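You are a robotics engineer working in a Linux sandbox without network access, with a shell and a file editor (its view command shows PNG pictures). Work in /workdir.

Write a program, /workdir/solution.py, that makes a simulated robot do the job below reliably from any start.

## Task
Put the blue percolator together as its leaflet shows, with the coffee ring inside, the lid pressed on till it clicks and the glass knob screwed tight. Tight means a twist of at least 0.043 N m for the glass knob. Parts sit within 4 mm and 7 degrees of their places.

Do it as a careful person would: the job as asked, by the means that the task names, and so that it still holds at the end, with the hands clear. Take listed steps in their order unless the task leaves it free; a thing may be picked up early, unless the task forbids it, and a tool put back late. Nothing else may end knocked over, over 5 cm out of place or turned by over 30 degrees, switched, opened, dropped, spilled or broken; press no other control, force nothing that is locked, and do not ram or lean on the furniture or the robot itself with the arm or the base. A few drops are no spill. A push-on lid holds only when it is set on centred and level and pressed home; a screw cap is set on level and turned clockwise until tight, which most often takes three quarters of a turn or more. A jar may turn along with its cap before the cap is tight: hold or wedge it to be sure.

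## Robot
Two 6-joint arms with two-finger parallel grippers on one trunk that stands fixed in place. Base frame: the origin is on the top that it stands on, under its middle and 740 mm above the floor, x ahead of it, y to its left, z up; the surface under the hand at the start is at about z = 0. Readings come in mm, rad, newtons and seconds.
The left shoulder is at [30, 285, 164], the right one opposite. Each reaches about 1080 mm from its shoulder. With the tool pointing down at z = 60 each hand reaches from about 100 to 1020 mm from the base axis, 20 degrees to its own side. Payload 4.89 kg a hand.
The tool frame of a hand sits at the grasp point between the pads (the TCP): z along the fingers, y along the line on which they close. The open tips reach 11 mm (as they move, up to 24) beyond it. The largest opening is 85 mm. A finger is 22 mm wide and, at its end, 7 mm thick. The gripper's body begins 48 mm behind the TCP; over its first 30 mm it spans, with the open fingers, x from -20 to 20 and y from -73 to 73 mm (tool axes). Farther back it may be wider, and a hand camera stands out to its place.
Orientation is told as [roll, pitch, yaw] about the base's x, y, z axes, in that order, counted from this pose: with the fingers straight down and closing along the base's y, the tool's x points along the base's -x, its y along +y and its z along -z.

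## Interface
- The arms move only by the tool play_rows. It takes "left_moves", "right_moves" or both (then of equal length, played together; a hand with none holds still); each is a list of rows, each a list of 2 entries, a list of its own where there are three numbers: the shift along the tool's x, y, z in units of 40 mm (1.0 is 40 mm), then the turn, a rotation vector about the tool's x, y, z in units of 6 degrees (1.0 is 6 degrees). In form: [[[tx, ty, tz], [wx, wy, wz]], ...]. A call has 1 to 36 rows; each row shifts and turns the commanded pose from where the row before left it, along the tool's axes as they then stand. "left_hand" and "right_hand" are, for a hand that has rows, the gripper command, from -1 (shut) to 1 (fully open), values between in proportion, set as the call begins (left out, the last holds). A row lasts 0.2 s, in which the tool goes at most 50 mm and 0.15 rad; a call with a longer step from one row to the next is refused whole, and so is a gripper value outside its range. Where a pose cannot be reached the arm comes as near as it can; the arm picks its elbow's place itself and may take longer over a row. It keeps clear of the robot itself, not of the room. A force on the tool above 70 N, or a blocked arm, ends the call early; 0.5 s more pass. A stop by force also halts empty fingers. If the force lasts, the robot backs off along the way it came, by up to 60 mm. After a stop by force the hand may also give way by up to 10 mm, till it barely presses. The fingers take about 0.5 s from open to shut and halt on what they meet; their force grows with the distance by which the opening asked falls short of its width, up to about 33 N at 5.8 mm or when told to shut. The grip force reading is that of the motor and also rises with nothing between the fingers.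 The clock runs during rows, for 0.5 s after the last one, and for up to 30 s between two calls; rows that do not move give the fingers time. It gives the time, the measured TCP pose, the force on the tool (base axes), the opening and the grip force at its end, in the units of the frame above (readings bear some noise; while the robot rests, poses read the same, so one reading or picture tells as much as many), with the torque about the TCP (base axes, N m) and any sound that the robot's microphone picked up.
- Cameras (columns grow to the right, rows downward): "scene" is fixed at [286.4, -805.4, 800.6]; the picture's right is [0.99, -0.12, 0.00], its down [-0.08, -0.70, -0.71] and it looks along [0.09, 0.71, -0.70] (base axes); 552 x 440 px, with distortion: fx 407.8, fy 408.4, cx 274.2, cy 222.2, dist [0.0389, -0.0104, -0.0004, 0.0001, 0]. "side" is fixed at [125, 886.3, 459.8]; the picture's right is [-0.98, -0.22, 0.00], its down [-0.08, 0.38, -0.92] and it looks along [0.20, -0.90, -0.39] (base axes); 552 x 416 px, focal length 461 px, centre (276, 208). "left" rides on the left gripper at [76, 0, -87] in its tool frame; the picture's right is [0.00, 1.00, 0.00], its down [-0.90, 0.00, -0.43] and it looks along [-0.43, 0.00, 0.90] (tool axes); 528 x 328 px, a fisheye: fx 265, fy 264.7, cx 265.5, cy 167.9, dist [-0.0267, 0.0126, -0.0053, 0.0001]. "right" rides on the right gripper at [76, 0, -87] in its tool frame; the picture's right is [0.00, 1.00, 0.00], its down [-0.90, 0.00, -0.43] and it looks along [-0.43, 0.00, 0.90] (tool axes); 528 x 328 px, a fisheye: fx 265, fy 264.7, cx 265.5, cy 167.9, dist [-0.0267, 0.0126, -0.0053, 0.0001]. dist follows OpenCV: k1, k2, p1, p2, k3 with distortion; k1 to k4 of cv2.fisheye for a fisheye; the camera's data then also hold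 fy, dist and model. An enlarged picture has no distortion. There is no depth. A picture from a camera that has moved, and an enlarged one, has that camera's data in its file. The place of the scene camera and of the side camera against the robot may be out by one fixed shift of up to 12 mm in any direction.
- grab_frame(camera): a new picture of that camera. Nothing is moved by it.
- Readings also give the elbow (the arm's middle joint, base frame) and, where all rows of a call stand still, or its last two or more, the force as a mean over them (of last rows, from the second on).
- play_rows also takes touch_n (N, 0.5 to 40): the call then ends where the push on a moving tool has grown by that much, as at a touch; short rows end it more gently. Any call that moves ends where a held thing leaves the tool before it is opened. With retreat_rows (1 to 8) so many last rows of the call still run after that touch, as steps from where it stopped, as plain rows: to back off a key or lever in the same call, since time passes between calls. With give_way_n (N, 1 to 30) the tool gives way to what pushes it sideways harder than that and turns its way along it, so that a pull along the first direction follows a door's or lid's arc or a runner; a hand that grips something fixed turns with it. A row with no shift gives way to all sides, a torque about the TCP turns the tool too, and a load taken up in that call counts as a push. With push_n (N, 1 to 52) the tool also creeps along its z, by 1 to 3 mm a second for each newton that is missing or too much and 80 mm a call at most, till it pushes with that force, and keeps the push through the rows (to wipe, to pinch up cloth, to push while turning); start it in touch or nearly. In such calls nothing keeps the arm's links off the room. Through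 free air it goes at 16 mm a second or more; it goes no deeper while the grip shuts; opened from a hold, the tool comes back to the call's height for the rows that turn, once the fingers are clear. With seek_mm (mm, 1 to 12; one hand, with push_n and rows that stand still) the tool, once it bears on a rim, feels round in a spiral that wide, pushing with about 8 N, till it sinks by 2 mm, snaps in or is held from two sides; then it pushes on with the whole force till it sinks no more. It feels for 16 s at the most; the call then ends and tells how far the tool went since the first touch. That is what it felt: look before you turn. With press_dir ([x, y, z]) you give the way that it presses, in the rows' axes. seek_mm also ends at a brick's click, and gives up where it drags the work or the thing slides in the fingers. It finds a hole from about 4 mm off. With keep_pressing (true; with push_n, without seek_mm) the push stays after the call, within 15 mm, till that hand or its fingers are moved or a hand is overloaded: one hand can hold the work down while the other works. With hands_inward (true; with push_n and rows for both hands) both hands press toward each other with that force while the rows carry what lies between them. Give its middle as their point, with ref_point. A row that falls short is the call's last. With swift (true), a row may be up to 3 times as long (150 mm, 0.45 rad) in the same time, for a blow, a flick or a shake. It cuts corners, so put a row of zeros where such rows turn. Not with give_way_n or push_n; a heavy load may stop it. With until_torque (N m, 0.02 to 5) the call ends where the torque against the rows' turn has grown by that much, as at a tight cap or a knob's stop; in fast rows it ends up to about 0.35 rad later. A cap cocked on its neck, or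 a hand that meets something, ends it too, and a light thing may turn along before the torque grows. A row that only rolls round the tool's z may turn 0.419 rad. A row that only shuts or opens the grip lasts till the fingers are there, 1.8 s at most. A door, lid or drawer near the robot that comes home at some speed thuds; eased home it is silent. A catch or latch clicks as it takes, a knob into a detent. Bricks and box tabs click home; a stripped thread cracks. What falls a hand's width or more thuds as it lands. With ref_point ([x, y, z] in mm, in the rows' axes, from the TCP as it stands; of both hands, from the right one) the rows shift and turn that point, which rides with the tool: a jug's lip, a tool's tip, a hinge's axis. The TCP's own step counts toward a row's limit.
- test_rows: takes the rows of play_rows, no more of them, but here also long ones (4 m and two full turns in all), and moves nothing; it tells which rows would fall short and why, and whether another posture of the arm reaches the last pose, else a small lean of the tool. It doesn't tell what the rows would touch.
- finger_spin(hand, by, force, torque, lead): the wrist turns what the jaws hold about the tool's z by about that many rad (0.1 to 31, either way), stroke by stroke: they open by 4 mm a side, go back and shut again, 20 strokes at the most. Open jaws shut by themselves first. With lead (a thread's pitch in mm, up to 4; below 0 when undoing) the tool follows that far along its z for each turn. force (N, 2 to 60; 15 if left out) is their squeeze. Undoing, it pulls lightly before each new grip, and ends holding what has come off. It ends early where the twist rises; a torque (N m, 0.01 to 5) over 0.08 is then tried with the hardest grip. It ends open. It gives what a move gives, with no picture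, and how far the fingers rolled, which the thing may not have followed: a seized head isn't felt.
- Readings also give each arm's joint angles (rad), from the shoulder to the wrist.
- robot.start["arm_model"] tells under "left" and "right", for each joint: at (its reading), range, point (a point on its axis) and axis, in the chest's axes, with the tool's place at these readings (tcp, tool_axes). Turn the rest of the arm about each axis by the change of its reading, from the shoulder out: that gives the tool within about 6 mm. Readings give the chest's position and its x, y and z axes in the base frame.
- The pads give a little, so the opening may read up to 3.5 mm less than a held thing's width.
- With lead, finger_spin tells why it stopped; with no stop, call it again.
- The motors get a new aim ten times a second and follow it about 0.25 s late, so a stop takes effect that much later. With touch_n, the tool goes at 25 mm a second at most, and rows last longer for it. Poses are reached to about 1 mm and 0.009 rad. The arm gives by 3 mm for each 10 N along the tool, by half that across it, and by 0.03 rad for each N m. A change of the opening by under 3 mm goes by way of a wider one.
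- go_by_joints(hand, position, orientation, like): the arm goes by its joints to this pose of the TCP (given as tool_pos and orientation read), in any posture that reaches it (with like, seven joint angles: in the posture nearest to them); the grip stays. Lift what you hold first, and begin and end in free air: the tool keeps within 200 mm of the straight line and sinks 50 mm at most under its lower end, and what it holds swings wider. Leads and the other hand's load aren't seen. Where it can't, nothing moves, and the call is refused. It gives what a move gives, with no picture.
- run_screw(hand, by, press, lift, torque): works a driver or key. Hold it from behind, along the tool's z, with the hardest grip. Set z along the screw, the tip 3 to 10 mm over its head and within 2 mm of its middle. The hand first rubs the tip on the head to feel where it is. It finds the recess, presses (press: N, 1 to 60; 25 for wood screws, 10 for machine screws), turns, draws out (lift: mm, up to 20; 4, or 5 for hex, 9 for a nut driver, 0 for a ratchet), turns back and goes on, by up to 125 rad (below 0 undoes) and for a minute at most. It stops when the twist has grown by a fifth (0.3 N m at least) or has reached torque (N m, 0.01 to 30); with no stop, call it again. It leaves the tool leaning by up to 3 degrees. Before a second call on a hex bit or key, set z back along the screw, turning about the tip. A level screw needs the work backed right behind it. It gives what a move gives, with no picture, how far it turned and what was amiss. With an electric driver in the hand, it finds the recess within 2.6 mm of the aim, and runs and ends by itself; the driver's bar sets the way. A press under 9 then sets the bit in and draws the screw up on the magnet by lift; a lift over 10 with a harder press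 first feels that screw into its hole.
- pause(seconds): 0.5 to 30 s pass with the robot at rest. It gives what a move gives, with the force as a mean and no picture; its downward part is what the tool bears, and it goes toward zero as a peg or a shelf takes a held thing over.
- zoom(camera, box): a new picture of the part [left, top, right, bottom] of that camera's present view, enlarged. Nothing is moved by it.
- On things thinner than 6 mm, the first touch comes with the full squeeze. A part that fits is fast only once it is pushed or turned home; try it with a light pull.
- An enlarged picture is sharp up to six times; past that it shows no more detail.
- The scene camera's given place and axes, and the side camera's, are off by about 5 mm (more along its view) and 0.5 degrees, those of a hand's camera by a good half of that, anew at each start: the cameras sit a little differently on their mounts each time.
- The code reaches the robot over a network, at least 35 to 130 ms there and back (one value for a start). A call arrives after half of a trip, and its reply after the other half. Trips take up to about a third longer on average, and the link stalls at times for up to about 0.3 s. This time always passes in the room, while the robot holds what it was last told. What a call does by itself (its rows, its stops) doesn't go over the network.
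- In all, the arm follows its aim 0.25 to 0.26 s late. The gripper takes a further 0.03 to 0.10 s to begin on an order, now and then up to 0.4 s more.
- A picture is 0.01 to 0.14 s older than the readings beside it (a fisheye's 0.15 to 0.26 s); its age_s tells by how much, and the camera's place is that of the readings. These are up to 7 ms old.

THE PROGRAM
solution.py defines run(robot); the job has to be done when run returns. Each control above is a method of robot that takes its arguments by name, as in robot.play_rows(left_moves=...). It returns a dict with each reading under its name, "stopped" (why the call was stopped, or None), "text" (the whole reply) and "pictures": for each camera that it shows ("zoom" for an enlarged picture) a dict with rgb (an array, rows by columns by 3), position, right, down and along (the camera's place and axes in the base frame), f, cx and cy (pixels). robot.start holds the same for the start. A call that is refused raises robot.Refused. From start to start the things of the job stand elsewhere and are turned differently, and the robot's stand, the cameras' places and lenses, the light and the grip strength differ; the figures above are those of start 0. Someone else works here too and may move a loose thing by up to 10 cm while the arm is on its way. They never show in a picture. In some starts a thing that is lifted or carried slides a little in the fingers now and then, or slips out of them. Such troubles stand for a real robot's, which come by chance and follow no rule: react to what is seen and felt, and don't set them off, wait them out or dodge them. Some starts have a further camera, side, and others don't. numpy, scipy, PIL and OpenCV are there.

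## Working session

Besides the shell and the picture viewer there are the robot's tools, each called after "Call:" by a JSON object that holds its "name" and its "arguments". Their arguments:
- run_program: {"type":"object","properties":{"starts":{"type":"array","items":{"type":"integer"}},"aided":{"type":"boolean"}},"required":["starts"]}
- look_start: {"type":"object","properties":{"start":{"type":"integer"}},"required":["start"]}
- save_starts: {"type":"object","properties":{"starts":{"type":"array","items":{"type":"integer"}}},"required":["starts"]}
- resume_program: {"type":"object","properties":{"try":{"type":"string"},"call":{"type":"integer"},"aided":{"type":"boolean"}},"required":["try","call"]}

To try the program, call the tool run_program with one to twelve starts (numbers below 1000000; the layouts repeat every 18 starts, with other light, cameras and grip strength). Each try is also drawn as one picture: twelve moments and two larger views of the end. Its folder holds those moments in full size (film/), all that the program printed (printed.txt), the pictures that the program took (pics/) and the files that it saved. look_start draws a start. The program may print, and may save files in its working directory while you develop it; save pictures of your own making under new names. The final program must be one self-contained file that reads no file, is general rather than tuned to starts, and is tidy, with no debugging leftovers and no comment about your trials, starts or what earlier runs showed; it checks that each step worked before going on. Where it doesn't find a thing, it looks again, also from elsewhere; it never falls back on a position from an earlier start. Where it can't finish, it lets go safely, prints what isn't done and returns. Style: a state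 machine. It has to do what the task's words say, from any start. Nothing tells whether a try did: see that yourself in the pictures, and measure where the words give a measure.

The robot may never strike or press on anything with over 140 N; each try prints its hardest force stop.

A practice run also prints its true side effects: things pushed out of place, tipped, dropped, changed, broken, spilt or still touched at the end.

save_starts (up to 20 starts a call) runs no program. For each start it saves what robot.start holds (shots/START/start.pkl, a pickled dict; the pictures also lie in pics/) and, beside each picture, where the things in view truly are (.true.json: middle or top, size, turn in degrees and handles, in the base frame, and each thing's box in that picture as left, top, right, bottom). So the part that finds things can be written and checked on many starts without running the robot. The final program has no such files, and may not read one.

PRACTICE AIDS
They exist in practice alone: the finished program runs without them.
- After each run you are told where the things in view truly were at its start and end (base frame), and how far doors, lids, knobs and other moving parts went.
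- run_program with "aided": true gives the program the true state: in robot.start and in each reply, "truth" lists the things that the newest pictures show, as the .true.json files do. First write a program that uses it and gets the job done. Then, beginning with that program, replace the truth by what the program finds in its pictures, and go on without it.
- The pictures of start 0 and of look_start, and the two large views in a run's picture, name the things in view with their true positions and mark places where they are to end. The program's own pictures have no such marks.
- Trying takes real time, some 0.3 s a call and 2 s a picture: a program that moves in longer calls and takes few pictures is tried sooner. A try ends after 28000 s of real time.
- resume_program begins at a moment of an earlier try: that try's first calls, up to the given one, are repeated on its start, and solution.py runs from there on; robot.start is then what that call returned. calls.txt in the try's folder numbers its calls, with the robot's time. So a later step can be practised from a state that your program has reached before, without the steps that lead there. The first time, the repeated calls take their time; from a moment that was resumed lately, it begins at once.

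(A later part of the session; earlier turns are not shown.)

```bash
cd /workdir && cat src/20_view.py src/25_sight.py
```

```text
# ---------------------------------------------------------------- pictures

def camera_pose(picture):
    axes = np.array([picture["right"], picture["down"], picture["along"]], float).T
    return frame(picture["position"], Rotation.from_matrix(axes).as_matrix())


def smooth(image, blur):
    return cv2.GaussianBlur(image, (0, 0), blur)


def edge_field(tones, blur):
    """For each pixel, how clear an edge it lies on (0 to 1) times the doubled direction across it."""
    tones = smooth(tones, blur)
    x, y = cv2.Scharr(tones, cv2.CV_32F, 1, 0) * blur / 32, cv2.Scharr(tones, cv2.CV_32F, 0, 1) * blur / 32
    power = (x * x + y * y).sum(-1)
    scale = 0.5 * power + smooth(power, 2 * blur) + 1e-3
    return np.dstack([(x * x - y * y).sum(-1) / scale, 2 * (x * y).sum(-1) / scale]).astype(np.float32)


def sample(image, pixels):
    pixels = np.asarray(pixels, np.float32)
    flat = pixels.reshape(-1, pixels.shape[-2], 2)
    return cv2.remap(image, flat, None, cv2.INTER_LINEAR).reshape(*pixels.shape[:-1], *image.shape[2:])


class View:
    """A picture of a hand's camera, with the camera's place and what the hand itself covers."""

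    def __init__(self, picture, correction=np.eye(4), tool=None, opening=85.0):
        self.lens, self.tool, self.opening = picture, tool, opening
        self.given = camera_pose(picture)
        self.pose = self.given @ correction
        self.size = np.array(picture["rgb"].shape[1::-1])
        self.fields = {}

    def project(self, points):
        x, y, z = np.moveaxis((np.asarray(points, float) - self.pose[:3, 3]) @ self.pose[:3, :3], -1, 0)
        lens = self.lens
        if lens.get("model") == "fisheye":
            side = np.hypot(x, y) + 1e-9
            angle = np.minimum(np.arctan2(side, z), 1.4)
            scale = angle * np.polyval([*lens["dist"][::-1], 1.0], angle ** 2) / side
        else:
            scale = 1 / np.maximum(z, 1.0)
        return np.stack([lens["cx"] + lens["f"] * x * scale, lens["cy"] + lens.get("fy", lens["f"]) * y * scale], -1)

    @cached_property
    def tones(self):
        """Brightness, redness and yellowness, on a scale where shade changes the first alone."""
        red, green, blue = np.log(self.lens["rgb"].astype(np.float32) + 12).transpose(2, 0, 1)
        return np.dstack([(red + green + blue) / 3, 2 * (red - green), 1.5 * (green - blue)])

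    @cached_property
    def clear(self):
        """1 where the picture shows something else than the hand."""
        mask = np.ones(self.size[::-1], np.float32)
        mask[:2] = mask[-2:] = mask[:, :2] = mask[:, -2:] = 0
        for block in carried(self.tool, hand_blocks(self.opening)[:11]):
            cv2.fillConvexPoly(mask, cv2.convexHull(np.clip(self.project(block), -9999, 9999).astype(np.int32)), 0)
        margin = 2 * int(self.lens["f"] / 130) + 1
        return cv2.erode(mask, np.ones((margin, margin), np.uint8))

    def field(self, blur):
        blur = 1.5 ** np.clip(np.round(np.log(blur) / np.log(1.5)), 0, 6)
        if blur not in self.fields:
            self.fields[blur] = edge_field(self.tones, blur) * self.clear[..., None]
        return self.fields[blur]

    def eye(self, pose):
        return carried(np.linalg.inv(pose), self.pose[:3, 3])

    def edges(self, body, pose, others=()):
        """The body's edge points that this picture would show, with their doubled directions in it."""
        points, ways = body.edges(self.eye(pose))
        placed = carried(pose, points)
        pixels = self.project(placed)
        shown = sample(self.clear, pixels) > 0.5
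        for other, where in others:
            shown &= ~other.hides(carried(np.linalg.inv(where), placed), self.eye(where))
        x, y = unit(self.project(carried(pose, points + 0.1 * ways)) - pixels).T
        return points[shown], np.stack([y * y - x * x, -2 * x * y], -1)[shown]

    def fit(self, body, pose, freedom, others=()):
        """Move the body within freedom (rows of a shift and a turn, in its own frame) till its edges lie on the picture's.

        Returns its pose and how well the edges agree, from 0 to about 1."""
        freedom = np.array(freedom, float)
        side = 4 if len(freedom) < 3 else 3 if len(freedom) < 4 else 2
        lattice = np.stack(np.meshgrid(*[np.linspace(-1, 1, 2 * side + 1)] * len(freedom)), -1).reshape(-1, len(freedom))
        pixels_per_mm = self.lens["f"] / np.linalg.norm(self.eye(pose) - UP * body.height / 2)
        span, quality = 1.0, 0.0
        while span > 0:
            points, across = self.edges(body, pose, others)
            if len(points) < 20:
                return pose, 0.0
            stride = span / side * np.linalg.norm(freedom[0, :3]) * pixels_per_mm
            moves = span * lattice @ freedom
            axes = pose[:3, :3] @ turn(moves[:, 3:])
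            places = carried(pose, moves[:, :3])
            pixels = self.project(points @ axes.transpose(0, 2, 1) + places[:, None])
            scores = (sample(self.field(max(0.6 * stride, 0.22 * pixels_per_mm)), pixels) * across).sum((1, 2)) / len(points)
            best = np.argmax(scores)
            pose, quality = frame(places[best], axes[best]), scores[best]
            span *= 0.5 * (stride > 0.4)
        return pose, quality
# ------------------------------------------------------------ finding parts

MAP_PITCH = 2.0
TABLE_MIDDLE, TABLE_REACH = np.array([250.0, 0.0]), np.array([400.0, 700.0])


def table_grid(middle, reach, pitch=MAP_PITCH):
    xs, ys = (at + np.arange(-half, half, pitch) for at, half in zip(middle, reach))
    return np.stack(np.meshgrid(xs, ys), -1).astype(np.float32)


def at_height(grid, z):
    return np.dstack([grid, np.full(grid.shape[:2], z)])


def table_tones(view):
    pixels = view.project(at_height(table_grid(TABLE_MIDDLE, (260, 480), 12), 0))
    shown = sample(view.clear, pixels) > 0.5
    return np.median(sample(view.tones, pixels)[shown] if shown.sum() > 50 else view.tones[view.clear > 0], axis=0)


def band(inner, outer):
    """Kernels over a ring on the map: its mean, and the two that weigh edges which run along it."""
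    reach = int(outer / MAP_PITCH) + 2
    x, y = np.meshgrid(*[np.arange(-reach, reach + 1, dtype=np.float32) * MAP_PITCH] * 2)
    radius = np.hypot(x, y) + 1e-6
    weight = np.clip(np.minimum(radius - inner, outer - radius) / MAP_PITCH + 0.5, 0, 1)
    weight /= weight.sum()
    return weight, weight * (x * x - y * y) / radius ** 2, weight * 2 * x * y / radius ** 2


def likeness(view, part, grid):
    """For each spot of the grid, how much the view looks like the part standing there on the bare table."""
    coarse = cv2.resize(grid, None, fx=0.25, fy=0.25, interpolation=cv2.INTER_AREA)
    roundness = 0.0
    for radius, z in part.marks[::-1]:
        pixels = cv2.resize(view.project(at_height(coarse, z)).astype(np.float32), grid.shape[1::-1])
        tones, clear = sample(view.tones, pixels), sample(view.clear, pixels)
        field = edge_field(tones, 0.8) * clear[..., None]
        kernels = band(radius - 1.2, radius + 1.2)[1:]
        roundness += sum(cv2.filter2D(field[..., k], -1, kernels[k]) for k in (0, 1)) / len(part.marks)
    tint = (tones - table_tones(view))[..., 1:]
    off_colour = np.linalg.norm(cv2.filter2D(tint, -1, band(-9, 0.85 * radius)[0]) - part.tint, axis=-1)
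    coloured = np.exp(-0.5 * (off_colour / (0.08 + 0.25 * np.hypot(*part.tint))) ** 2)
    bare = np.exp(-0.5 * (smooth(tint, 1.0) ** 2).sum(-1) / 0.17 ** 2) * np.clip(1 - np.linalg.norm(field, axis=-1), 0, 1)
    alone = cv2.filter2D(bare * clear, -1, band(radius + 6, radius + 20)[0])
    return (np.maximum(roundness, 0) * (0.3 + 0.7 * coloured) * (0.15 + 0.85 * alone)).astype(np.float32)


def likely_spots(views, part, middle=TABLE_MIDDLE, reach=TABLE_REACH, count=12):
    """The likeliest places of the part as (score, pose), best first, by the two views that agree best."""
    grid = table_grid(middle, reach)
    maps = np.array([smooth(cv2.dilate(likeness(view, part, grid), np.ones((5, 5), np.uint8)), 1.0) for view in views])
    scores, spots = np.sort(maps, 0)[-2:].mean(0), []
    while len(spots) < count and scores.max() > 0.08:
        spot = grid[np.unravel_index(scores.argmax(), scores.shape)]
        spots.append((scores.max(), frame([*spot, 0.0])))
        scores[np.linalg.norm(grid - spot, axis=-1) < part.body.radius + 10] = 0
    return spots


def with_handle(views, place):
    """The pot's pose, turned so that its handle and spout lie where the views are blue."""
    points = beads(HANDLE_AND_SPOUT)[:, :3]
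    points = points[(points[:, 2] > 110) & (abs(points[:, 0]) > 62)]
    poses = [frame(place[:3, 3], turn(UP * yaw)) for yaw in np.radians(np.arange(0, 360, 3))]
    votes = np.zeros(len(poses))
    for view in views:
        blue = smooth((view.tones[..., 2] < table_tones(view)[2] - 0.45) * view.clear, 1.0)
        votes += sample(blue, view.project([carried(pose, points) for pose in poses])).mean(1)
    return poses[votes.argmax()]


def rim_rays(view, middle, radius):
    """Rays, in the camera's frame, to where a blue rim meets the table behind it."""
    radii = radius + np.arange(-4, 4, 0.1)
    outward = circle(1.0, 120)
    pixels = view.project(middle + outward[:, None] * radii[:, None])
    red, _, blue = view.lens["rgb"].astype(np.float32).transpose(2, 0, 1)
    warmth = sample(smooth(red - blue, 1.0), pixels)
    slope = warmth[:, 4:] - warmth[:, :-4]
    near_peak = abs(np.arange(slope.shape[1]) - slope.argmax(1)[:, None]) < 8
    weight = (np.maximum(slope - 0.5 * slope.max(1, keepdims=True), 0) + 1e-9) * near_peak
    points = middle + outward * (weight @ radii[2:-2] / weight.sum(1))[:, None]
    sharp = (slope.max(1) > 0.4 * np.median(slope.max(1))) & (sample(view.clear, pixels).min(1) > 0.5)
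    return carried(np.linalg.inv(view.pose), points[sharp])


def camera_correction(views, middles, radius):
    """How the camera really sits on its mount, from views of one rim; also the rim's mean misfit."""
    rays = [rim_rays(view, middle, radius) for view, middle in zip(views, middles)]
    x, y, height = np.mean(middles, 0)

    def misfit(guess):
        gaps = [guess[:3] / 30, guess[3:6] * 5, [guess[8] - radius]]
        for view, bundle in zip(views, rays):
            camera = view.given @ frame(guess[:3], turn(guess[3:6]))
            ways = bundle @ camera[:3, :3].T
            hits = camera[:2, 3] + ways[:, :2] * (height - camera[2, 3]) / ways[:, 2:]
            gaps.append(np.linalg.norm(hits - guess[6:8], axis=1) - guess[8])
        return np.concatenate(gaps)

    best = least_squares(misfit, [0] * 6 + [x, y, radius], loss="soft_l1", f_scale=0.15, x_scale=[1] * 3 + [0.005] * 3 + [1] * 3)
    return frame(best.x[:3], turn(best.x[3:6])), np.median(abs(best.fun))
```

```bash
cd /workdir && cat src/30_arm.py src/40_cell.py
```

```text
# -------------------------------------------------------------------- arms

STILL = [[0.0, 0.0, 0.0], [0.0, 0.0, 0.0]]
ROW_MM, ROW_RAD, MOST_ROWS = 40.0, np.radians(6), 36


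class Arm:
    """One arm: its readings, its kinematics, its moves and its camera."""

    def __init__(self, link, side):
        self.link, self.side = link, side
        self.sign = 1.0 if side == "left" else -1.0
        model = link.reading["arm_model"][side]
        point, across = np.array(model["point"]), np.array(model["axis"][1])
        self.base = point[0] * [1, 1, 0] + link.reading["chest position"]

        def in_plane(vector):
            return np.linalg.norm(np.cross(vector, across))

        self.upper, self.fore = in_plane(point[3] - point[1]), in_plane(point[4] - point[3])
        self.offset = abs((point[5] - point[0]) @ across)
        self.wrist_link = abs((point[6] - point[5]) @ model["axis"][5])
        self.hand_length = abs((point[5] - model["tcp"]) @ model["axis"][6])
        self.aim = self.pose
        self.lens = link.reading["pictures"][side]
        self.mount = np.linalg.inv(self.pose) @ camera_pose(self.lens)
        self.correction, self.calibrated = np.eye(4), False

    def read(self, name):
        return self.link.reading[f"{self.side}_{name}"]

    @property
    def pose(self):
        return frame(self.read("tool_pos"), Rotation.from_euler("xyz", self.read("orientation")).as_matrix() @ FINGERS_DOWN)

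    @property
    def opening(self):
        return float(self.read("gripper_width"))

    # Kinematics, for the posture with the elbow up.

    def wrist(self, pose):
        return pose[:3, 3] - self.hand_length * pose[:3, 2]

    def heading(self, pose):
        """The direction of the plane in which the arm folds."""
        x, y, _ = self.wrist(pose) - self.base
        return np.arctan2(y, x) + self.sign * np.arcsin(min(1.0, self.offset / np.hypot(x, y)))

    def roll(self, pose):
        """About the angle of the last joint."""
        return wrap(yaw_of(pose) - self.heading(pose))

    def links(self, pose):
        """The arm as rods (end, end, radius) from the foot to the hand, or None if it can't take this pose."""
        wrist, heading = self.wrist(pose), self.heading(pose)
        if np.hypot(*(wrist - self.base)[:2]) < self.offset + 35:
            return None
        ahead = np.array([np.cos(heading), np.sin(heading), 0.0])
        inward = self.sign * np.cross(ahead, UP)
        bend = self.sign * np.cross(inward, pose[:3, 2])
        if np.linalg.norm(bend) < 0.4:
            return None
        bend = unit(bend)
        corner = wrist - self.wrist_link * bend
        out, height = (corner - self.base) @ ahead, corner[2] - self.base[2]
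        span = np.hypot(out, height)
        if not 150 < span < self.upper + self.fore - 25:
            return None
        rise = np.arctan2(height, out) + np.arccos((span ** 2 + self.upper ** 2 - self.fore ** 2) / (2 * span * self.upper))
        elbow = self.base + self.upper * (np.cos(rise) * ahead + np.sin(rise) * UP)
        side = self.offset * inward
        return [(self.base * [1, 1, 0], self.base + 10 * UP, 66.0),
                (self.base, self.base + 1.18 * side, 61.0),
                (self.base + side, elbow + side, 50.0),
                (elbow + 1.1 * side, elbow, 62.0),
                (elbow, corner - side, 42.0),
                (corner - 1.1 * side, corner, 42.0),
                (corner, wrist + 15 * bend, 42.0),
                (wrist - 15 * pose[:3, 2], wrist + 90 * pose[:3, 2], 42.0)]

    # Paths are lists of poses, one for each row.

    @staticmethod
    def line(start, goal, step=30.0):
        swing = np.linalg.norm(turn_vector(start[:3, :3].T @ goal[:3, :3]))
        count = int(max(1, np.ceil(np.linalg.norm(goal[:3, 3] - start[:3, 3]) / step), np.ceil(swing / 0.13)))
        return [between(start, goal, (k + 1) / count) for k in range(count)]

    def sweep(self, start, goal):
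        """A path that swings the wrist round the arm's foot and keeps the last joint within its range."""
        def polar(pose):
            x, y, z = self.wrist(pose) - self.base
            return np.array([np.hypot(x, y), np.arctan2(y, x), z, self.heading(pose) + self.roll(pose)])

        ends = polar(start), polar(goal)
        leans = [frame(np.zeros(3), turn(-UP * end[3]) @ pose[:3, :3]) for end, pose in zip(ends, (start, goal))]

        def at(share):
            radius, angle, z, yaw = ends[0] + share * (ends[1] - ends[0])
            axes = turn(UP * yaw) @ between(*leans, share)[:3, :3]
            wrist = self.base + [radius * np.cos(angle), radius * np.sin(angle), z]
            return frame(wrist + self.hand_length * axes[:, 2], axes)

        probes = [at(share) for share in np.linspace(0, 1, 9)]
        pace = max(max(np.linalg.norm(b[:3, 3] - a[:3, 3]) / 40, np.linalg.norm(turn_vector(a[:3, :3].T @ b[:3, :3])) / 0.14)
                   for a, b in zip(probes, probes[1:]))
        count = int(np.ceil(8 * pace)) + 1
        return [at((k + 1) / count) for k in range(count)]

    def rows(self, path):
        rows, last = [], self.aim
        for pose in path:
            step = np.linalg.inv(last) @ pose
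            rows.append([(step[:3, 3] / ROW_MM).tolist(), (turn_vector(step[:3, :3]) / ROW_RAD).tolist()])
            last = pose
        return rows

    def reaches(self, path, then=()):
        """Whether the robot says that it can follow this path, and go on through the poses in then."""
        path = path[::-1][::int(np.ceil(len(path) / 10))][::-1] + list(then)
        return "fall short" not in self.link.call("test_rows", **{f"{self.side}_moves": self.rows(path)})["text"]

    # Moves return why they were stopped, or None.

    def follow(self, path, opening=None, rest=0, **options):
        path = list(path) + [path[-1] if path else self.aim] * rest
        if opening is not None:
            options[f"{self.side}_hand"] = float(np.clip(opening / 42.5 - 1, -1, 1))
        for first in range(0, len(path), MOST_ROWS):
            piece = path[first:first + MOST_ROWS]
            reply = self.link.call("play_rows", **{f"{self.side}_moves": self.rows(piece)}, **options)
            short = np.linalg.norm(self.pose[:3, 3] - piece[-1][:3, 3]) > 14
            if reply["stopped"] or (short and "push_n" not in options):
                self.aim = self.pose
                return reply["stopped"] or "the arm fell short"
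            self.aim = shifted(piece[-1], UP * (self.pose[2, 3] - piece[-1][2, 3]) * ("push_n" in options))
        return None

    def move(self, goal, step=30.0, **options):
        return self.follow(self.line(self.aim, goal, step), **options)

    def grip(self, opening):
        return self.follow([], opening, rest=4)

    def settle(self, goal, within=0.6, **options):
        """Go to a pose, and trim it until the readings agree."""
        stopped = self.move(goal, 12.0, **options)
        for _ in range(6):
            error = goal[:3, 3] - self.pose[:3, 3]
            swing = turn_vector(goal[:3, :3] @ self.pose[:3, :3].T)
            if stopped or (np.hypot(*error[:2]) < within and abs(error[2]) < 1.2 and np.linalg.norm(swing) < 0.007):
                break
            swing *= np.linalg.norm(swing) > 0.004
            self.aim = frame(goal[:3, 3] - 0.7 * error, turn(-0.7 * swing) @ goal[:3, :3])
            stopped = self.move(goal, **options)
        return stopped

    # Pictures.

    def picture(self):
        picture = self.link.call("grab_frame", camera=self.side)["pictures"][self.side]
        return View(picture, self.correction, self.pose, self.opening)

    def close_up(self, points):
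        """An enlarged picture of the part of the view that holds these points, or None if they are out of sight."""
        view = View(self.lens)
        view.pose = self.pose @ self.mount
        pixels = view.project(points)
        low, high = np.maximum(pixels.min(0) - 6, 0), np.minimum(pixels.max(0) + 6, view.size)
        if min(high - low) < 12:
            return None
        reply = self.link.call("zoom", camera=self.side, box=[int(v) for v in (*low, *high)])
        return View(reply["pictures"]["zoom"], self.correction, self.pose, self.opening)


class Link:
    """The robot, with its newest readings and the sounds heard so far."""

    def __init__(self, robot):
        self.robot, self.reading, self.sounds = robot, dict(robot.start), []

    def call(self, name, **arguments):
        reply = getattr(self.robot, name)(**arguments)
        self.reading.update({key: value for key, value in reply.items() if key != "pictures"})
        if reply.get("heard"):
            self.sounds.append(str(reply["heard"]))
        return reply
# ---------------------------------------------------------- room to move in

TRUNK = [((0, 0, 0), (0, 0, 900), 22), ((-90, 0, 65), (50, 0, 65), 38), ((0, 0, 0), (0, 0, 20), 58)]
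SAFE_HEIGHT = 195.0  # over everything on the table
MOST_ROLL = 2.75


@lru_cache
def hand_tree(opening):
    """Points all through the hand, for asking how far something is from it."""
    points = []
    for corners in hand_blocks(opening):
        a, b, c, d = corners[:4]
        lengths = np.linalg.norm([b - a, c - d, d - a, c - b, corners[4] - a], axis=1)
        counts = (np.array([max(lengths[:2]), max(lengths[2:4]), lengths[4]]) / 4).astype(int) + 2
        face = np.linspace(np.linspace(a, b, counts[0]), np.linspace(d, c, counts[0]), counts[1])
        points.append(np.linspace(face, face + corners[4] - a, counts[2]).reshape(-1, 3))
    return cKDTree(np.concatenate(points), leafsize=32)


def room(arm, pose, opening, obstacles, load=None):
    """The least gap, up to 30 mm, between the arm at this pose and the obstacles (balls x, y, z, radius).

    load is the held part's body and its pose in the tool frame."""
    links = arm.links(pose)
    if links is None or abs(arm.roll(pose)) > MOST_ROLL + 0.15:
        return -np.inf
    high = obstacles[obstacles[:, 2] + obstacles[:, 3] > 70]
    gaps = [30.0] + [(gap_to_rod(high[:, :3], a, b) - high[:, 3] - radius).min() for a, b, radius in links[1:]]
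    balls = np.concatenate([obstacles, beads(links[:5])])
    points, radii = carried(np.linalg.inv(pose), balls[:, :3]), balls[:, 3]
    tree, big = hand_tree(round(opening / 3) * 3), radii > 20
    near = np.linalg.norm(points - np.clip(points, tree.mins, tree.maxes), axis=1) - radii < 30
    for group, bound in ((near & big, 130), (near & ~big, 38)):
        gaps.append(np.min(tree.query(points[group], distance_upper_bound=bound)[0] - radii[group], initial=30))
    if load:
        body, held = load
        axis = carried(held, [UP * 0, UP * body.height])
        gaps.append((gap_to_rod(points[big], *axis) - radii[big]).min() - body.radius + 12)
    return min(gaps)


class Cell:
    """What stands where, and the ways that the arms have among it."""

    def __init__(self, arms):
        self.arms, self.places = arms, {}

    def other(self, arm):
        return self.arms[arm is self.arms[0]]

    def obstacles(self, arm, without=(), other_pose=None):
        """The trunk, the other arm and the parts, as balls."""
        other = self.other(arm)
        pose = other.aim if other_pose is None else other_pose
        balls = [beads(TRUNK + (other.links(pose) or []) + [(*carried(pose, [-UP * 100, -UP * 60]), 100)])]
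        for part, place in self.places.items():
            if part not in without:
                balls.append(np.pad(carried(place, part.body.skin), ((0, 0), (0, 1))))
        if POT in self.places:
            extras = beads(HANDLE_AND_SPOUT)
            balls.append(np.c_[carried(self.places[POT], extras[:, :3]), extras[:, 3]])
        return np.concatenate(balls)

    def is_free(self, part, place):
        """Whether the part could stand here, clear of the robot's feet and of the other parts."""
        taken = [(arm.base, 75) for arm in self.arms] + [(UP, 50)]
        taken += [(where[:3, 3], other.body.radius) for other, where in self.places.items() if other is not part]
        return all(np.hypot(*(place[:3, 3] - middle)[:2]) > radius + part.body.radius - 6 for middle, radius in taken)

    def route(self, arm, goal, opening, load=None):
        """A clear path to the goal: straight up, across above everything, straight down. None if there is none."""
        def raised(pose, more=0.0):
            lowest = pose[2, 3] - 28 if load is None else carried(pose @ load[1], load[0].skin)[:, 2].min()
            return shifted(pose, UP * (max(0.0, SAFE_HEIGHT - lowest) + more))

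        def outward(pose):
            away = (arm.wrist(pose) - arm.base) * [1, 1, 0]
            return shifted(pose, unit(away) * np.clip(420 - np.linalg.norm(away), -150, 150))

        obstacles = self.obstacles(arm)
        for more, detour in ((0, False), (0, True), (70, False), (70, True)):
            start, end = raised(arm.aim, more), raised(goal, more)
            stops = [start, outward(start), outward(end), end] if detour else [start, end]
            across = [pose for a, b in zip(stops, stops[1:]) for pose in arm.sweep(a, b)]
            least = min(8.0, room(arm, start, opening, obstacles, load) - 1)
            if all(room(arm, pose, opening, obstacles, load) > least for pose in across):
                return arm.line(arm.aim, start) + across + arm.line(end, goal)
        return None

    def parking(self, arm):
        """A pose out of the other arm's way: as far round to its own side as its shoulder has room."""
        obstacles, best = self.obstacles(arm, other_pose=frame([400, -arm.sign * 700, 400], FINGERS_DOWN)), None
        for heading in np.arange(0, 1.3, 0.15):
            axes = turn(UP * arm.sign * heading)
            pose = frame(arm.base * [1, 1, 0] + axes @ [330, -arm.sign * arm.offset, 400], axes @ FINGERS_DOWN)
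            if best is not None and room(arm, pose, 85, obstacles) < 15:
                break
            best = pose
        return best

    def grasps(self, part, usual_arm):
        """The ways to take the part, as (arm, tool pose), the best first."""
        place, opening, options = self.places[part], part.width + part.slack, []
        for arm in self.arms:
            obstacles = self.obstacles(arm, [part], self.parking(self.other(arm)))
            for lean in np.radians([lean for lean in (0, 10, 20, 30, 40, -10, -20) if lean <= part.lean]):
                for yaw in np.radians(np.arange(0, 360, 15)):
                    pose = part.grasp(place, yaw, lean)
                    stretch = np.hypot(*(arm.wrist(pose) - arm.base)[:2])
                    cost = (120 * abs(lean) + 8 * (lean < 0) + 3 * abs(arm.roll(pose)) + 5 * (arm is not usual_arm)
                            + 6 * (not arm.calibrated) + max(0, stretch - 600) / 10 + max(0, 230 - stretch) / 3)
                    if abs(arm.roll(pose)) < MOST_ROLL and arm.links(pose):
                        options.append((cost, arm, pose, obstacles))
        found = []
        for cost, arm, pose, obstacles in sorted(options, key=lambda option: option[0]):
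            if len(found) >= 6 and cost > sorted(option[0] for option in found)[5]:
                break
            gap = np.inf
            for rise in (0, 50, 100, 150, 210):
                gap = gap if gap < 7 else min(gap, room(arm, shifted(pose, UP * rise), opening, obstacles))
            if gap >= 7:
                found.append((cost + 1.5 * max(0, 22 - gap), arm, pose))
        return [(arm, pose) for _, arm, pose in sorted(found, key=lambda option: option[0])]
```

```bash
cd /workdir && cat src/60_job.py; cat dev/hooks.py dev/lib.py dev/build.sh
```

```text
# ------------------------------------------------------------------ the job

SURVEY_STOPS = [[(430, 280), (380, 30), (150, 150)],
                [(330, 460), (480, 130), (260, 60), (230, 280)],
                [(470, 400), (300, 180), (120, 90)]]
CALIBRATION_STOPS = [(-2.4, (0, 0, 85)), (-1.2, (35, 50, 190)), (0.0, (0, -45, 95)),
                     (0.7, (-50, 0, 190)), (1.6, (10, 45, 90)), (2.5, (30, -50, 180))]
MOST_SETBACKS = 7      # for one part
ROD_TOP = STEM.seat + STEM.body.height
THREAD_PITCH, THREAD_LENGTH = 3.0, 6.0
TIGHT, TWIST_LIMIT = 0.043, 0.13  # N m


def shifts(*vectors):
    """Freedom for a fit: shifts along these vectors."""
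    return [[*vector, 0, 0, 0] for vector in vectors]


def sideways(reach):
    return shifts((reach, 0, 0), (0, reach, 0))


class Setback(Exception):
    """A step didn't work; the job goes on from a safe state."""


class Job:
    """The state machine. Each state is a method that returns the name of the next."""

    def __init__(self, robot):
        self.link = Link(robot)
        self.cell = Cell([Arm(self.link, "left"), Arm(self.link, "right")])
        self.places = self.cell.places
        self.stack = [POT]   # what is assembled
        self.spots = {}      # further places where a part may be
        self.arm = None      # the arm at work
        self.pickup = None   # its pose for taking the next part
        self.held = None     # that part's pose in the tool frame, while it is held
        self.surveys = self.setbacks = 0
        self.trouble = ""

    def run(self):
        state = "survey"
        while state != "end":
            try:
                state = getattr(self, state)()
            except (Setback, self.link.robot.Refused) as why:
                self.trouble, self.setbacks = str(why), self.setbacks + 1
                print(f"{self.part.name}, {state}: {why}")
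                state = "end" if state == "give_up" else "give_up" if self.setbacks > MOST_SETBACKS else "recover"

    @property
    def part(self):
        return LEAFLET_ORDER[min(len(self.stack), len(LEAFLET_ORDER) - 1)]

    @property
    def load(self):
        return None if self.held is None else (self.part.body, self.held)

    @property
    def landmark(self):
        """The part that shows best where the percolator stands."""
        return LID if LID in self.stack else POT

    # Moving.

    def check(self, stopped=None):
        if self.held is not None and abs(self.arm.opening - self.part.width) > 4:
            raise Setback("it slipped in the fingers")
        if stopped:
            raise Setback(stopped)

    def travel(self, goal, opening=None, arm=None, then=()):
        """Go to a pose over the top of everything, if there is a way there and on through the poses in then."""
        arm = arm or self.arm
        path = self.cell.route(arm, goal, max(arm.opening, opening or 0), self.load if arm is self.arm else None)
        if path is None or not arm.reaches(path, then):
            return False
        self.check(arm.follow(path, opening, rest=2))
        return True

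    def park(self, arm):
        goal = self.cell.parking(arm)
        if np.linalg.norm(goal[:3, 3] - arm.aim[:3, 3]) > 20:
            self.travel(goal, arm=arm)

    def lower(self, distance, force=4.0, step=5.0):
        """Go straight down till the hand feels this force. Returns whether it did."""
        stopped = self.arm.move(shifted(self.arm.aim, -UP * distance), step, touch_n=force)
        self.check()
        return stopped is not None

    def rise(self, distance):
        self.check(self.arm.move(shifted(self.arm.aim, UP * distance), 15.0, rest=2))

    def let_go(self, wider=14.0):
        self.held = None
        self.arm.grip(min(85.0, self.arm.opening + wider))

    # Looking.

    def in_the_way(self, part):
        """What may hide the part, as (body, pose)."""
        others = [(other.body, self.places[other]) for other in self.stack if other is not part]
        return others + ([] if self.held is None or part is self.part else [(self.part.body, self.arm.pose @ self.held)])

    def close_up(self, part, place, margin):
        points = carried(place, part.body.skin[part.body.skin[:, 2] >= (130 if part is POT else 0)])
        return self.arm.close_up(np.concatenate([points + shift for shift in circle(margin, 4)]))

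    def match(self, view, part, place, freedom):
        """The part's pose near this place in the view, or None if the view doesn't show it there."""
        if view is None:
            return None
        pose, quality = view.fit(part.body, place, freedom, self.in_the_way(part))
        return pose if quality >= part.clear_fit else None

    def look(self, part, place, reach=10.0):
        """Look for the part close to this place. Returns the view, and its pose or None."""
        view = self.close_up(part, place, reach + 3)
        return view, self.match(view, part, place, sideways(reach))

    def look_around(self, part, reach=10.0):
        """Look for the part where it was, then round about. Returns the view, and its pose or None."""
        last = self.places[part]
        view, place = self.look(part, last, reach)
        if place is None:
            wide = self.arm.picture()
            wide.pose = shifted(wide.pose, -UP * last[2, 3])
            spots = [spot for _, spot in likely_spots([wide], part, last[:2, 3], (170, 170))]
            for spot in [spot for spot in spots if part in self.stack or self.cell.is_free(part, spot)][:3]:
                view, place = self.look(part, shifted(spot, UP * last[2, 3]))
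                if place is not None:
                    break
        return view, place

    def locate_percolator(self):
        """Update the places of all that is assembled. Returns the view."""
        landmark = self.landmark
        view, place = self.look_around(landmark, 8.0)
        if place is None:
            raise Setback("the pot isn't where it was")
        shift = place[:3, 3] - self.places[landmark][:3, 3]
        for part in self.stack:
            self.places[part] = shifted(self.places[part], shift)
        if np.linalg.norm(shift) > 20:
            self.places[POT] = with_handle([self.arm.picture()], self.places[POT])
        return view

    def measure_hold(self):
        """Update the part's pose in the fingers, where it may have slid or tipped."""
        part, place = self.part, self.arm.pose @ self.held
        view = self.close_up(part, place, 9)
        pinch = carried(np.linalg.inv(self.held), UP * (fingertip(part.width) - 8))[2]
        swing = 5.0 / max(part.body.radius, part.body.height)
        freedom = shifts((5, 0, 0), (0, 0, 8), (0, 1.5, 0)) + [[-pinch * swing, 0, 0, 0, swing, 0]] * (part is STEM)
        place = self.match(view, part, place, freedom)
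        if place is None:
            raise Setback("it doesn't sit in the fingers as it should")
        self.held = np.linalg.inv(self.arm.pose) @ place

    # States.

    def survey(self):
        """Look over the whole table with both hands and note where each loose part is likeliest."""
        if self.surveys == len(SURVEY_STOPS):
            self.trouble = "it isn't to be seen standing on the table"
            return "give_up"
        views, straight_down = [], hand_axes(0, np.arctan2(-self.cell.arms[0].mount[0, 2], self.cell.arms[0].mount[2, 2]))
        for arm in self.cell.arms:
            other = self.cell.other(arm)
            if POT in self.places:
                self.park(other)
            else:
                self.travel(frame([430, other.sign * 286, 400], FINGERS_DOWN), arm=other)
            for x, y in SURVEY_STOPS[self.surveys]:
                goal = frame([x, arm.sign * y, 460] - straight_down @ arm.mount[:3, 3], straight_down)
                if self.travel(goal, 85, arm):
                    views.append(arm.picture())
        self.surveys += 1
        sought = [part for part in LEAFLET_ORDER if part not in self.stack or len(self.stack) == 1]
        self.spots = {part: likely_spots(views, part) for part in sought} if views else {}
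        for part in sought:
            self.places.pop(part, None)
        for _, part, spot in sorted(((score, part, spot) for part in self.spots for score, spot in self.spots[part]), key=lambda s: -s[0]):
            if part not in self.places and self.cell.is_free(part, spot):
                self.places[part] = with_handle(views, spot) if part is POT else spot
        return "choose" if POT in self.places and self.part in self.places else "survey"

    def choose(self):
        """Choose the arm and its pose for taking the part, and bring the hand over it."""
        part = self.part
        if part not in self.places:
            return "survey"
        for arm, pose in self.cell.grasps(part, self.arm):
            self.arm, self.pickup = arm, pose
            self.park(self.cell.other(arm))
            if not arm.calibrated:
                return "calibrate"
            hover = shifted(pose, UP * max(90.0, 225 - pose[2, 3]))
            if self.travel(hover, 85, then=[between(hover, pose, 0.5), pose]):
                return "find"
        return "look_elsewhere"

    def calibrate(self):
        """Find how the hand's camera sits on its mount, by views of the percolator's rim from all round."""
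        arm, landmark, views, middles = self.arm, self.landmark, [], []
        radius, height = landmark.marks[0]
        for roll, spot in CALIBRATION_STOPS:
            middle = self.places[landmark][:3, 3] + UP * height
            axes = hand_axes(arm.heading(frame(middle, FINGERS_DOWN)) + roll)
            if any(self.travel(frame(middle - axes @ np.multiply(spot, [share, share, 1]), axes), 85) for share in (1, -1)):
                views.append(self.locate_percolator())
                middles.append(self.places[landmark][:3, 3] + UP * height)
        if len(views) < 4:
            raise Setback("too few views of the rim")
        correction, misfit = camera_correction(views, middles, radius)
        if misfit > 0.4:
            raise Setback("the views of the rim don't agree")
        arm.correction, arm.calibrated = correction, True
        return "choose"

    def find(self):
        """From above, see that the part is there, or where it has gone."""
        part = self.part
        _, place = self.look_around(part)
        if place is None:
            return "look_elsewhere"
        shift, self.places[part] = place[:3, 3] - self.places[part][:3, 3], place
        self.pickup = shifted(self.pickup, shift)
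        return "approach" if np.linalg.norm(shift) < 8 else "choose"

    def look_elsewhere(self):
        """Try the part's next likeliest place, or survey anew."""
        part = self.part
        tried = self.places.pop(part)
        self.spots[part] = [(score, spot) for score, spot in self.spots.get(part, [])[:4] if score > 0.2
                            and np.linalg.norm(spot[:3, 3] - tried[:3, 3]) > 30 and self.cell.is_free(part, spot)]
        if not self.spots[part]:
            return "survey"
        self.places[part] = self.spots[part].pop(0)[1]
        return "choose"

    def approach(self):
        """Bring the fingertips just over the part and line them up by a close look."""
        part, arm = self.part, self.arm
        above = UP * (part.body.height - part.tips + 15)
        self.check(arm.move(shifted(self.pickup, above), 20.0, opening=85, rest=2))
        _, place = self.look(part, self.places[part], 5.0)
        if place is None:
            raise Setback("it isn't where it was")
        self.pickup, self.places[part] = shifted(self.pickup, place[:3, 3] - self.places[part][:3, 3]), place
        self.check(arm.settle(shifted(self.pickup, above), opening=part.width + part.slack))
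        return "grasp"

    def grasp(self):
        part, arm = self.part, self.arm
        if self.lower(arm.pose[2, 3] - self.pickup[2, 3]) and arm.pose[2, 3] > self.pickup[2, 3] + 3:
            raise Setback("the fingers met something")
        arm.grip(0)
        if abs(arm.opening - part.width) > 2.5:
            raise Setback("the fingers didn't close on it")
        place = frame(self.places.pop(part)[:3, 3], turn(UP * yaw_of(arm.pose)))
        self.held = np.linalg.inv(arm.pose) @ place
        self.held[1, 3] = 0.0
        self.rise(25)
        return "carry"

    def carry(self):
        """Carry the part to where the camera sees the percolator past it, and measure both."""
        part, arm = self.part, self.arm
        obstacles = self.cell.obstacles(arm, [STEM, SPRING, RING, SPREADER, LID] if part is not STEM else [])
        seat = self.places[POT][:3, 3] + UP * (part.seat + part.drop)
        options = []
        for yaw in np.radians(np.arange(0, 360, 15)):
            pose = frame(seat, turn(UP * yaw)) @ np.linalg.inv(self.held)
            camera = self.places[POT][:3, 3] + UP * POT.body.height - 300 * pose[:3, 2]
            peek = frame(camera - pose[:3, :3] @ arm.mount[:3, 3], pose[:3, :3])
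            if abs(arm.roll(pose)) < MOST_ROLL - 0.2 and room(arm, peek, part.width, obstacles, self.load) > 10:
                cost = abs(arm.roll(pose) - arm.roll(arm.aim)) - min(12, room(arm, pose, part.width + 10, obstacles))
                options.append((cost, peek, pose))
        for _, peek, pose in sorted(options, key=lambda option: option[0])[:8]:
            if self.travel(peek, then=[shifted(pose, UP * 120), pose]):
                break
        else:
            raise Setback("no way to the pot")
        self.measure_hold()
        view = self.locate_percolator()
        if part.guide is not self.landmark:
            place = self.match(view, part.guide, self.places[part.guide], sideways(3))
            self.places[part.guide] = self.places[part.guide] if place is None else place
        return "align"

    def over_guide(self, height):
        """The tool's pose that holds the part upright and centred, with its foot at this height."""
        x, y = self.places[self.part.guide][:2, 3]
        return frame([x, y, height], turn(UP * yaw_of(self.arm.aim))) @ np.linalg.inv(self.held)

    def foot_height(self):
        return (self.arm.pose @ self.held)[2, 3]

    def align(self):
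        """Hold the part just over its way in."""
        arm = self.arm
        entry = max(self.places[part][2, 3] + part.body.height for part in self.stack)
        high = self.over_guide(entry + 35)
        beside = frame([*high[:2, 3], max(arm.aim[2, 3] - 40, high[2, 3])], high[:3, :3])
        self.check(arm.follow(arm.line(arm.aim, beside) + arm.line(beside, high, 20.0), rest=2))
        self.measure_hold()
        self.check(arm.settle(self.over_guide(entry + 8)))
        return "insert"

    def insert(self):
        """Lower the part by touch, to its seat or to where it slides on alone."""
        part = self.part
        touched = self.lower(self.foot_height() - part.seat - (part.drop or -8))
        short = self.foot_height() - part.seat - part.drop
        if touched and part.drop and self.foot_height() < min(ROD_TOP - 25, part.seat + 50):
            self.rise(5)
        elif short > 4 or (not touched and not part.drop):
            self.rise(max(0.0, ROD_TOP + 25 - self.foot_height()))
            raise Setback(f"it stopped {short:.0f} mm from its seat")
        return "press" if part is LID else "release"

    def press(self):
        """Press the lid home till it clicks."""
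        for force in (18.0, 30.0, 40.0):
            if any("snap" in sound or "click" in sound for sound in self.link.sounds):
                break
            self.lower(16, force, 1.0)
        if not any("snap" in sound or "click" in sound for sound in self.link.sounds):
            self.rise(50)
            raise Setback("the lid didn't click")
        self.rise(max(1.0, self.arm.read("ft_force")[2] * 0.25))
        return "release"

    def release(self):
        part = self.part
        self.places[part] = frame([*self.places[part.guide][:2, 3], part.seat])
        self.let_go(6 if part is RING else 14)
        self.rise(SAFE_HEIGHT + 45 - self.arm.aim[2, 3] + (part is KNOB) * 25)
        return "verify"

    def verify(self):
        """See that the part sits where the leaflet shows it."""
        part = self.part
        self.arm.grip(85)
        _, place = self.look(part, self.places[part], 4.0)
        if place is None:
            print("not seen in its seat")
        else:
            self.places[part] = place
        if part is KNOB:
            return "screw"
        self.stack.append(part)
        self.setbacks = self.surveys = 0
        self.link.sounds.clear()
        return "choose"

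    def screw(self):
        """Turn the knob down in strokes, pressing so that the pot stays put, till it is tight."""
        arm, turned = self.arm, 0.0
        place = self.places[KNOB]
        obstacles = self.cell.obstacles(arm, [KNOB])
        heading = arm.heading(frame(place[:3, 3], FINGERS_DOWN))

        def at(roll):
            sunk = min(THREAD_LENGTH, turned * THREAD_PITCH / (2 * np.pi))
            return KNOB.grasp(shifted(place, -UP * sunk), heading + roll, 0.0)

        def free(rolls):
            return list(takewhile(lambda roll: room(arm, at(roll), 60, obstacles) > 12, rolls))

        steps = np.arange(0.1, MOST_ROLL - 0.1, 0.1)
        rolls = free(steps)[::-1] + [0.0] + free(-steps)
        if not self.travel(shifted(at(rolls[0]), UP * 40), KNOB.width + KNOB.slack):
            raise Setback("no way to the knob")
        while turned < 2 * np.pi * (THREAD_LENGTH / THREAD_PITCH + 0.6):
            self.check(arm.follow(arm.sweep(arm.aim, shifted(at(rolls[0]), UP * max(0, arm.aim[2, 3] - at(0)[2, 3])))))
            self.check(arm.settle(at(rolls[0])))
            arm.grip(0)
            start, stopped = arm.roll(arm.pose), None
            for first in range(1, len(rolls), 18):
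                path = [frame(arm.aim[:3, 3], at(roll)[:3, :3]) for roll in rolls[first:first + 18]]
                stopped = arm.follow(path, push_n=11, until_torque=TWIST_LIMIT)
                if stopped:
                    break
            turned += start - arm.roll(arm.pose)
            twist = arm.read("torque")[2]
            arm.grip(KNOB.width + KNOB.slack)
            if stopped:
                break
        print("turned", turned, twist, stopped)
        self.stack.append(KNOB)
        return "finish"

    def recover(self):
        """After a setback: go on with the part if it is still held, else lift the hand clear and seek it."""
        arm, part = self.arm, self.part
        if arm is None:
            return "survey"
        arm.aim = arm.pose
        if self.held is not None and abs(arm.opening - part.width) <= 4:
            return "carry"
        if self.held is not None:
            self.places[part] = frame([*(arm.pose @ self.held)[:2, 3], 0.0])
        self.let_go()
        self.rise(max(0.0, SAFE_HEIGHT + 45 - arm.aim[2, 3]))
        return "choose"

    def give_up(self):
        print(f"Not done: {', '.join(part.name for part in LEAFLET_ORDER if part not in self.stack)}. "
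              f"The {self.part.name}: {self.trouble}.")
        return "finish"

    def finish(self):
        if self.arm is not None:
            self.rise(max(0.0, 330 - self.arm.aim[2, 3]))
        return "end"


def run(robot):
    Job(robot).run()


# ---- development hooks (never part of the final program)
import pickle, time, traceback
_NAMES={'pot':'enamel percolator pot','pump stem':'pump stem','spring':'basket spring','basket':'coffee basket','coffee ring':'coffee filter ring','spreader plate':'spreader plate','lid':'percolator lid','glass knob':'glass knob'}
_T={}; _REC=[]; _S=dict(state='',calls=0,pics=0)
def _true(name):
    t=_T.get(_NAMES[name])
    if t is None: return None
    c=np.array(t['centre'],float)
    if name=='pot': y=np.radians(t['yaw']); c[:2]-=13.5*np.array([np.cos(y),np.sin(y)])
    c[2]=t['foot_top_z'][0]; return c
_call=Link.call
def _hook_call(self,name,**a):
    r=_call(self,name,**a); _S['calls']+=1
    if r.get('pictures'):
        for p in r['pictures'].values(): _S['pics']+=1; p['call']=_S['calls']
        if 'truth' in r:
            _S['fresh']={t['name'] for t in r['truth']}
            for t in r['truth']: _T[t['name']]=t
    if name=='test_rows':
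        if 'fall short' in r['text']: print('   test_rows:',r['text'][:220].replace('\n',' '))
    elif name=='play_rows' and (r['stopped'] or r.get('heard') or 'touch_n' in a or 'push_n' in a):
        s='left' if 'left_moves' in a else 'right'
        print(f"   #{_S['calls']} p={np.round(r[s+'_tool_pos'],1).tolist()} F={r[s+'_ft_force']} Tz={r[s+'_torque'][2]} w={r[s+'_gripper_width']} {str(r['stopped']).replace('stopped in row','row').replace('the force on the tool changed by as much as touch_n','TOUCH')[:60]} {r.get('heard','')}")
    return r
Link.call=_hook_call
_match=Job.match
def _hook_match(self,view,part,place,freedom):
    if view is None: print('   no view'); return None
    others=self.in_the_way(part)
    pose,q=view.fit(part.body,place,freedom,others)
    t=_true(part.name) if _NAMES[part.name] in _S.get('fresh',()) else None
    hand=self.held is not None and part is self.part
    tt=_T.get(_NAMES[part.name],{}).get('tilt')
    print(f"   #{_S['calls']} fit {part.name}{' in hand' if hand else ''} q={q:.2f} moved={np.round(pose[:3,3]-place[:3,3],1).tolist()} tilt={np.degrees(tilt_of(pose)):.1f}"+('' if t is None else f" err={np.round(pose[:3,3]-t,1).tolist()} true tilt {tt}"))
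    _REC.append(dict(call=view.lens['call'],state=_S['state'],part=part.name,hand=hand,cam=view.pose,tool=view.tool,opening=view.opening,place=place,freedom=freedom,pose=pose,q=q,truth=t,tilt=tt,side=self.arm.side,
        others=[([p.name for p in LEAFLET_ORDER if p.body is b][0],w) for b,w in others]))
    if HELP and t is not None:
        near=np.linalg.norm(t-place[:3,3])<np.linalg.norm(np.array(freedom)[0,:3])+6
        if not near: return None
        if self.arm.calibrated and np.linalg.norm((pose[:3,3]-t)*[1,1,0.5])>3.5 and not (hand and tt): print('   HELPED'); return frame(t,place[:3,:3])
        return pose
    return pose if q>=part.clear_fit else None
Job.match=_hook_match
_cc=camera_correction
def camera_correction(*a):
    c,m=_cc(*a); print('   correction',c[:3,3].round(2),np.degrees(turn_vector(c[:3,:3])).round(2),'misfit',round(m,3)); return c,m
def _wrap(name):
    f=getattr(Job,name)
    def g(self):
        _S['state']=name; t0=time.process_time()
        print(f"#{_S['calls']} t={self.link.reading['t']:.0f} {name} {self.part.name}")
        n=f(self)
        if name=='survey':
            for p,w in self.places.items():
                t=_true(p.name); print('   ',p.name,w[:2,3].round(),[round(float(s),2) for s,_ in self.spots.get(p,[])[:3]],'' if t is None else (w[:2,3]-t[:2]).round(), (round(np.degrees(np.arctan2(w[1,0],w[0,0]))),_T.get(_NAMES['pot'],{}).get('yaw')) if p is POT else '')
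        if name=='choose' and n=='find': print(f"    {self.arm.side} lean {np.degrees(np.arcsin(self.pickup[2,0])):.0f} roll {self.arm.roll(self.pickup):.1f}")
        if time.process_time()-t0>8: print('    cpu',round(time.process_time()-t0))
        return n
    setattr(Job,name,g)
for _n in STATES: _wrap(_n)
def run(robot):
    for t in robot.start.get('truth',[]): _T[t['name']]=t
    t0=time.time()
    try: Job(robot).run()
    except Exception: print(traceback.format_exc())
    print('calls',_S['calls'],'pics',_S['pics'],'real',round(time.time()-t0))
    pickle.dump(_REC,open('rec.pkl','wb'))
import sys,os,json,pickle,glob,time
import numpy as np,cv2
os.chdir('/workdir')
for f in sorted(glob.glob('src/[0-5]*.py')): exec(compile(open(f).read(),f,'exec'))
NAMES={'pot':'enamel percolator pot','stem':'pump stem','spring':'basket spring','basket':'coffee basket','ring':'coffee filter ring','spreader':'spreader plate','lid':'percolator lid','knob':'glass knob'}
P=dict(zip(NAMES,LEAFLET_ORDER)); KEY={p:n for n,p in P.items()}; BODIES={n:p.body for n,p in P.items()}
def load(path):
    d=json.load(open(path[:-4]+'.json'))
    d={k:(np.array(v) if isinstance(v,list) else v) for k,v in d.items()}
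    d['rgb']=cv2.imread(path)[:,:,::-1].copy(); return d
def true_place(T,name):
    t=T.get(NAMES[name])
    if t is None: return None
    c=np.array(t['centre'],float)
    if name=='pot': y=np.radians(t['yaw']); c[:2]-=13.5*np.array([np.cos(y),np.sin(y)])
    c[2]=t['foot_top_z'][0]; return c
def overlay(view,body,pose,scale=1,col=(0,255,0),im=None):
    if im is None: im=cv2.resize(np.ascontiguousarray(view.lens['rgb'][:,:,::-1]),None,fx=scale,fy=scale,interpolation=cv2.INTER_CUBIC)
    eye=carried(np.linalg.inv(pose),view.pose[:3,3]); p,w=body.edges(eye)
    for u,v in view.project(carried(pose,p)):
        cv2.circle(im,(int(((u+.5)*scale-.5)*16),int(((v+.5)*scale-.5)*16)),14,col,-1,cv2.LINE_AA,4)
    return im
def montage(ims,cols,out='tmp/m.png',labels=None,scale=1):
    ims=[cv2.resize(i,None,fx=scale,fy=scale,interpolation=cv2.INTER_AREA) if scale!=1 else i for i in ims]
    h=max(i.shape[0] for i in ims); w=max(i.shape[1] for i in ims)
    M=np.zeros(((len(ims)+cols-1)//cols*h,cols*w,3),np.uint8)
    for k,i in enumerate(ims):
        r,c=divmod(k,cols); M[r*h:r*h+i.shape[0],c*w:c*w+i.shape[1]]=i
        if labels: cv2.putText(M,str(labels[k]),(c*w+3,r*h+12),0,0.42,(0,255,255),1)
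    cv2.imwrite(out,M)
BYNAME={p.name:p for p in LEAFLET_ORDER}
def pictures(d):
    calls=[int(l.split()[0]) for l in open(d+'/calls.txt') if l.split()[-1] in ('zoom','grab_frame')]
    fs=sorted([f for f in glob.glob(d+'/pics/*.png') if '/000_' not in f],key=lambda f:int(os.path.basename(f).split('_')[0]))
    return dict(zip(calls,fs))
def records(pattern,part=None,state=None,hand=None):
    out=[]
    for f in sorted(glob.glob(f'runs/{pattern}/rec.pkl')):
        d=os.path.dirname(f); files=pictures(d)
        for r in pickle.load(open(f,'rb')):
            if part and r['part']!=P[part].name: continue
            if state and r['state'] not in state: continue
            if hand is not None and r['hand']!=hand: continue
            r['run']=d[5:]; r['file']=files[r['call']]; out.append(r)
    return out
def view_of(r):
    v=View(load(r['file']),np.eye(4),r['tool'],r['opening']); v.pose=r['cam']; return v
def others_of(r): return [(BYNAME[n].body,w) for n,w in r['others']]
def show(r,pose=None,body=None,gamma=0.8):
    v=view_of(r); body=body or BYNAME[r['part']].body; pose=r['pose'] if pose is None else pose
    im=((np.ascontiguousarray(v.lens['rgb'][:,:,::-1])/255.)**gamma*255).astype(np.uint8)
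    p,a=v.edges(body,pose,others_of(r))
    if len(p):
      for u,w in v.project(carried(pose,p)): cv2.circle(im,(int(u*16),int(w*16)),14,(0,255,0),-1,cv2.LINE_AA,4)
    return im
#!/bin/bash
# build.sh final | dev [help]
cd /workdir
python3 - "$@" <<'P'
import sys,glob,re
s='\n\n'.join(open(f).read().rstrip('\n')+'\n' for f in sorted(glob.glob('src/*.py')))
if sys.argv[1]!='final':
    job=s[s.index('    # States.'):]
    states=[m for m in re.findall(r'    def (\w+)\(self\):\n',job) if m not in ('foot_height',)]
    s+=f"\nHELP={len(sys.argv)>2}\nSTATES={states}\n"+open('dev/hooks.py').read()
open('solution.py','w').write(s); compile(s,'solution.py','exec')
P
```

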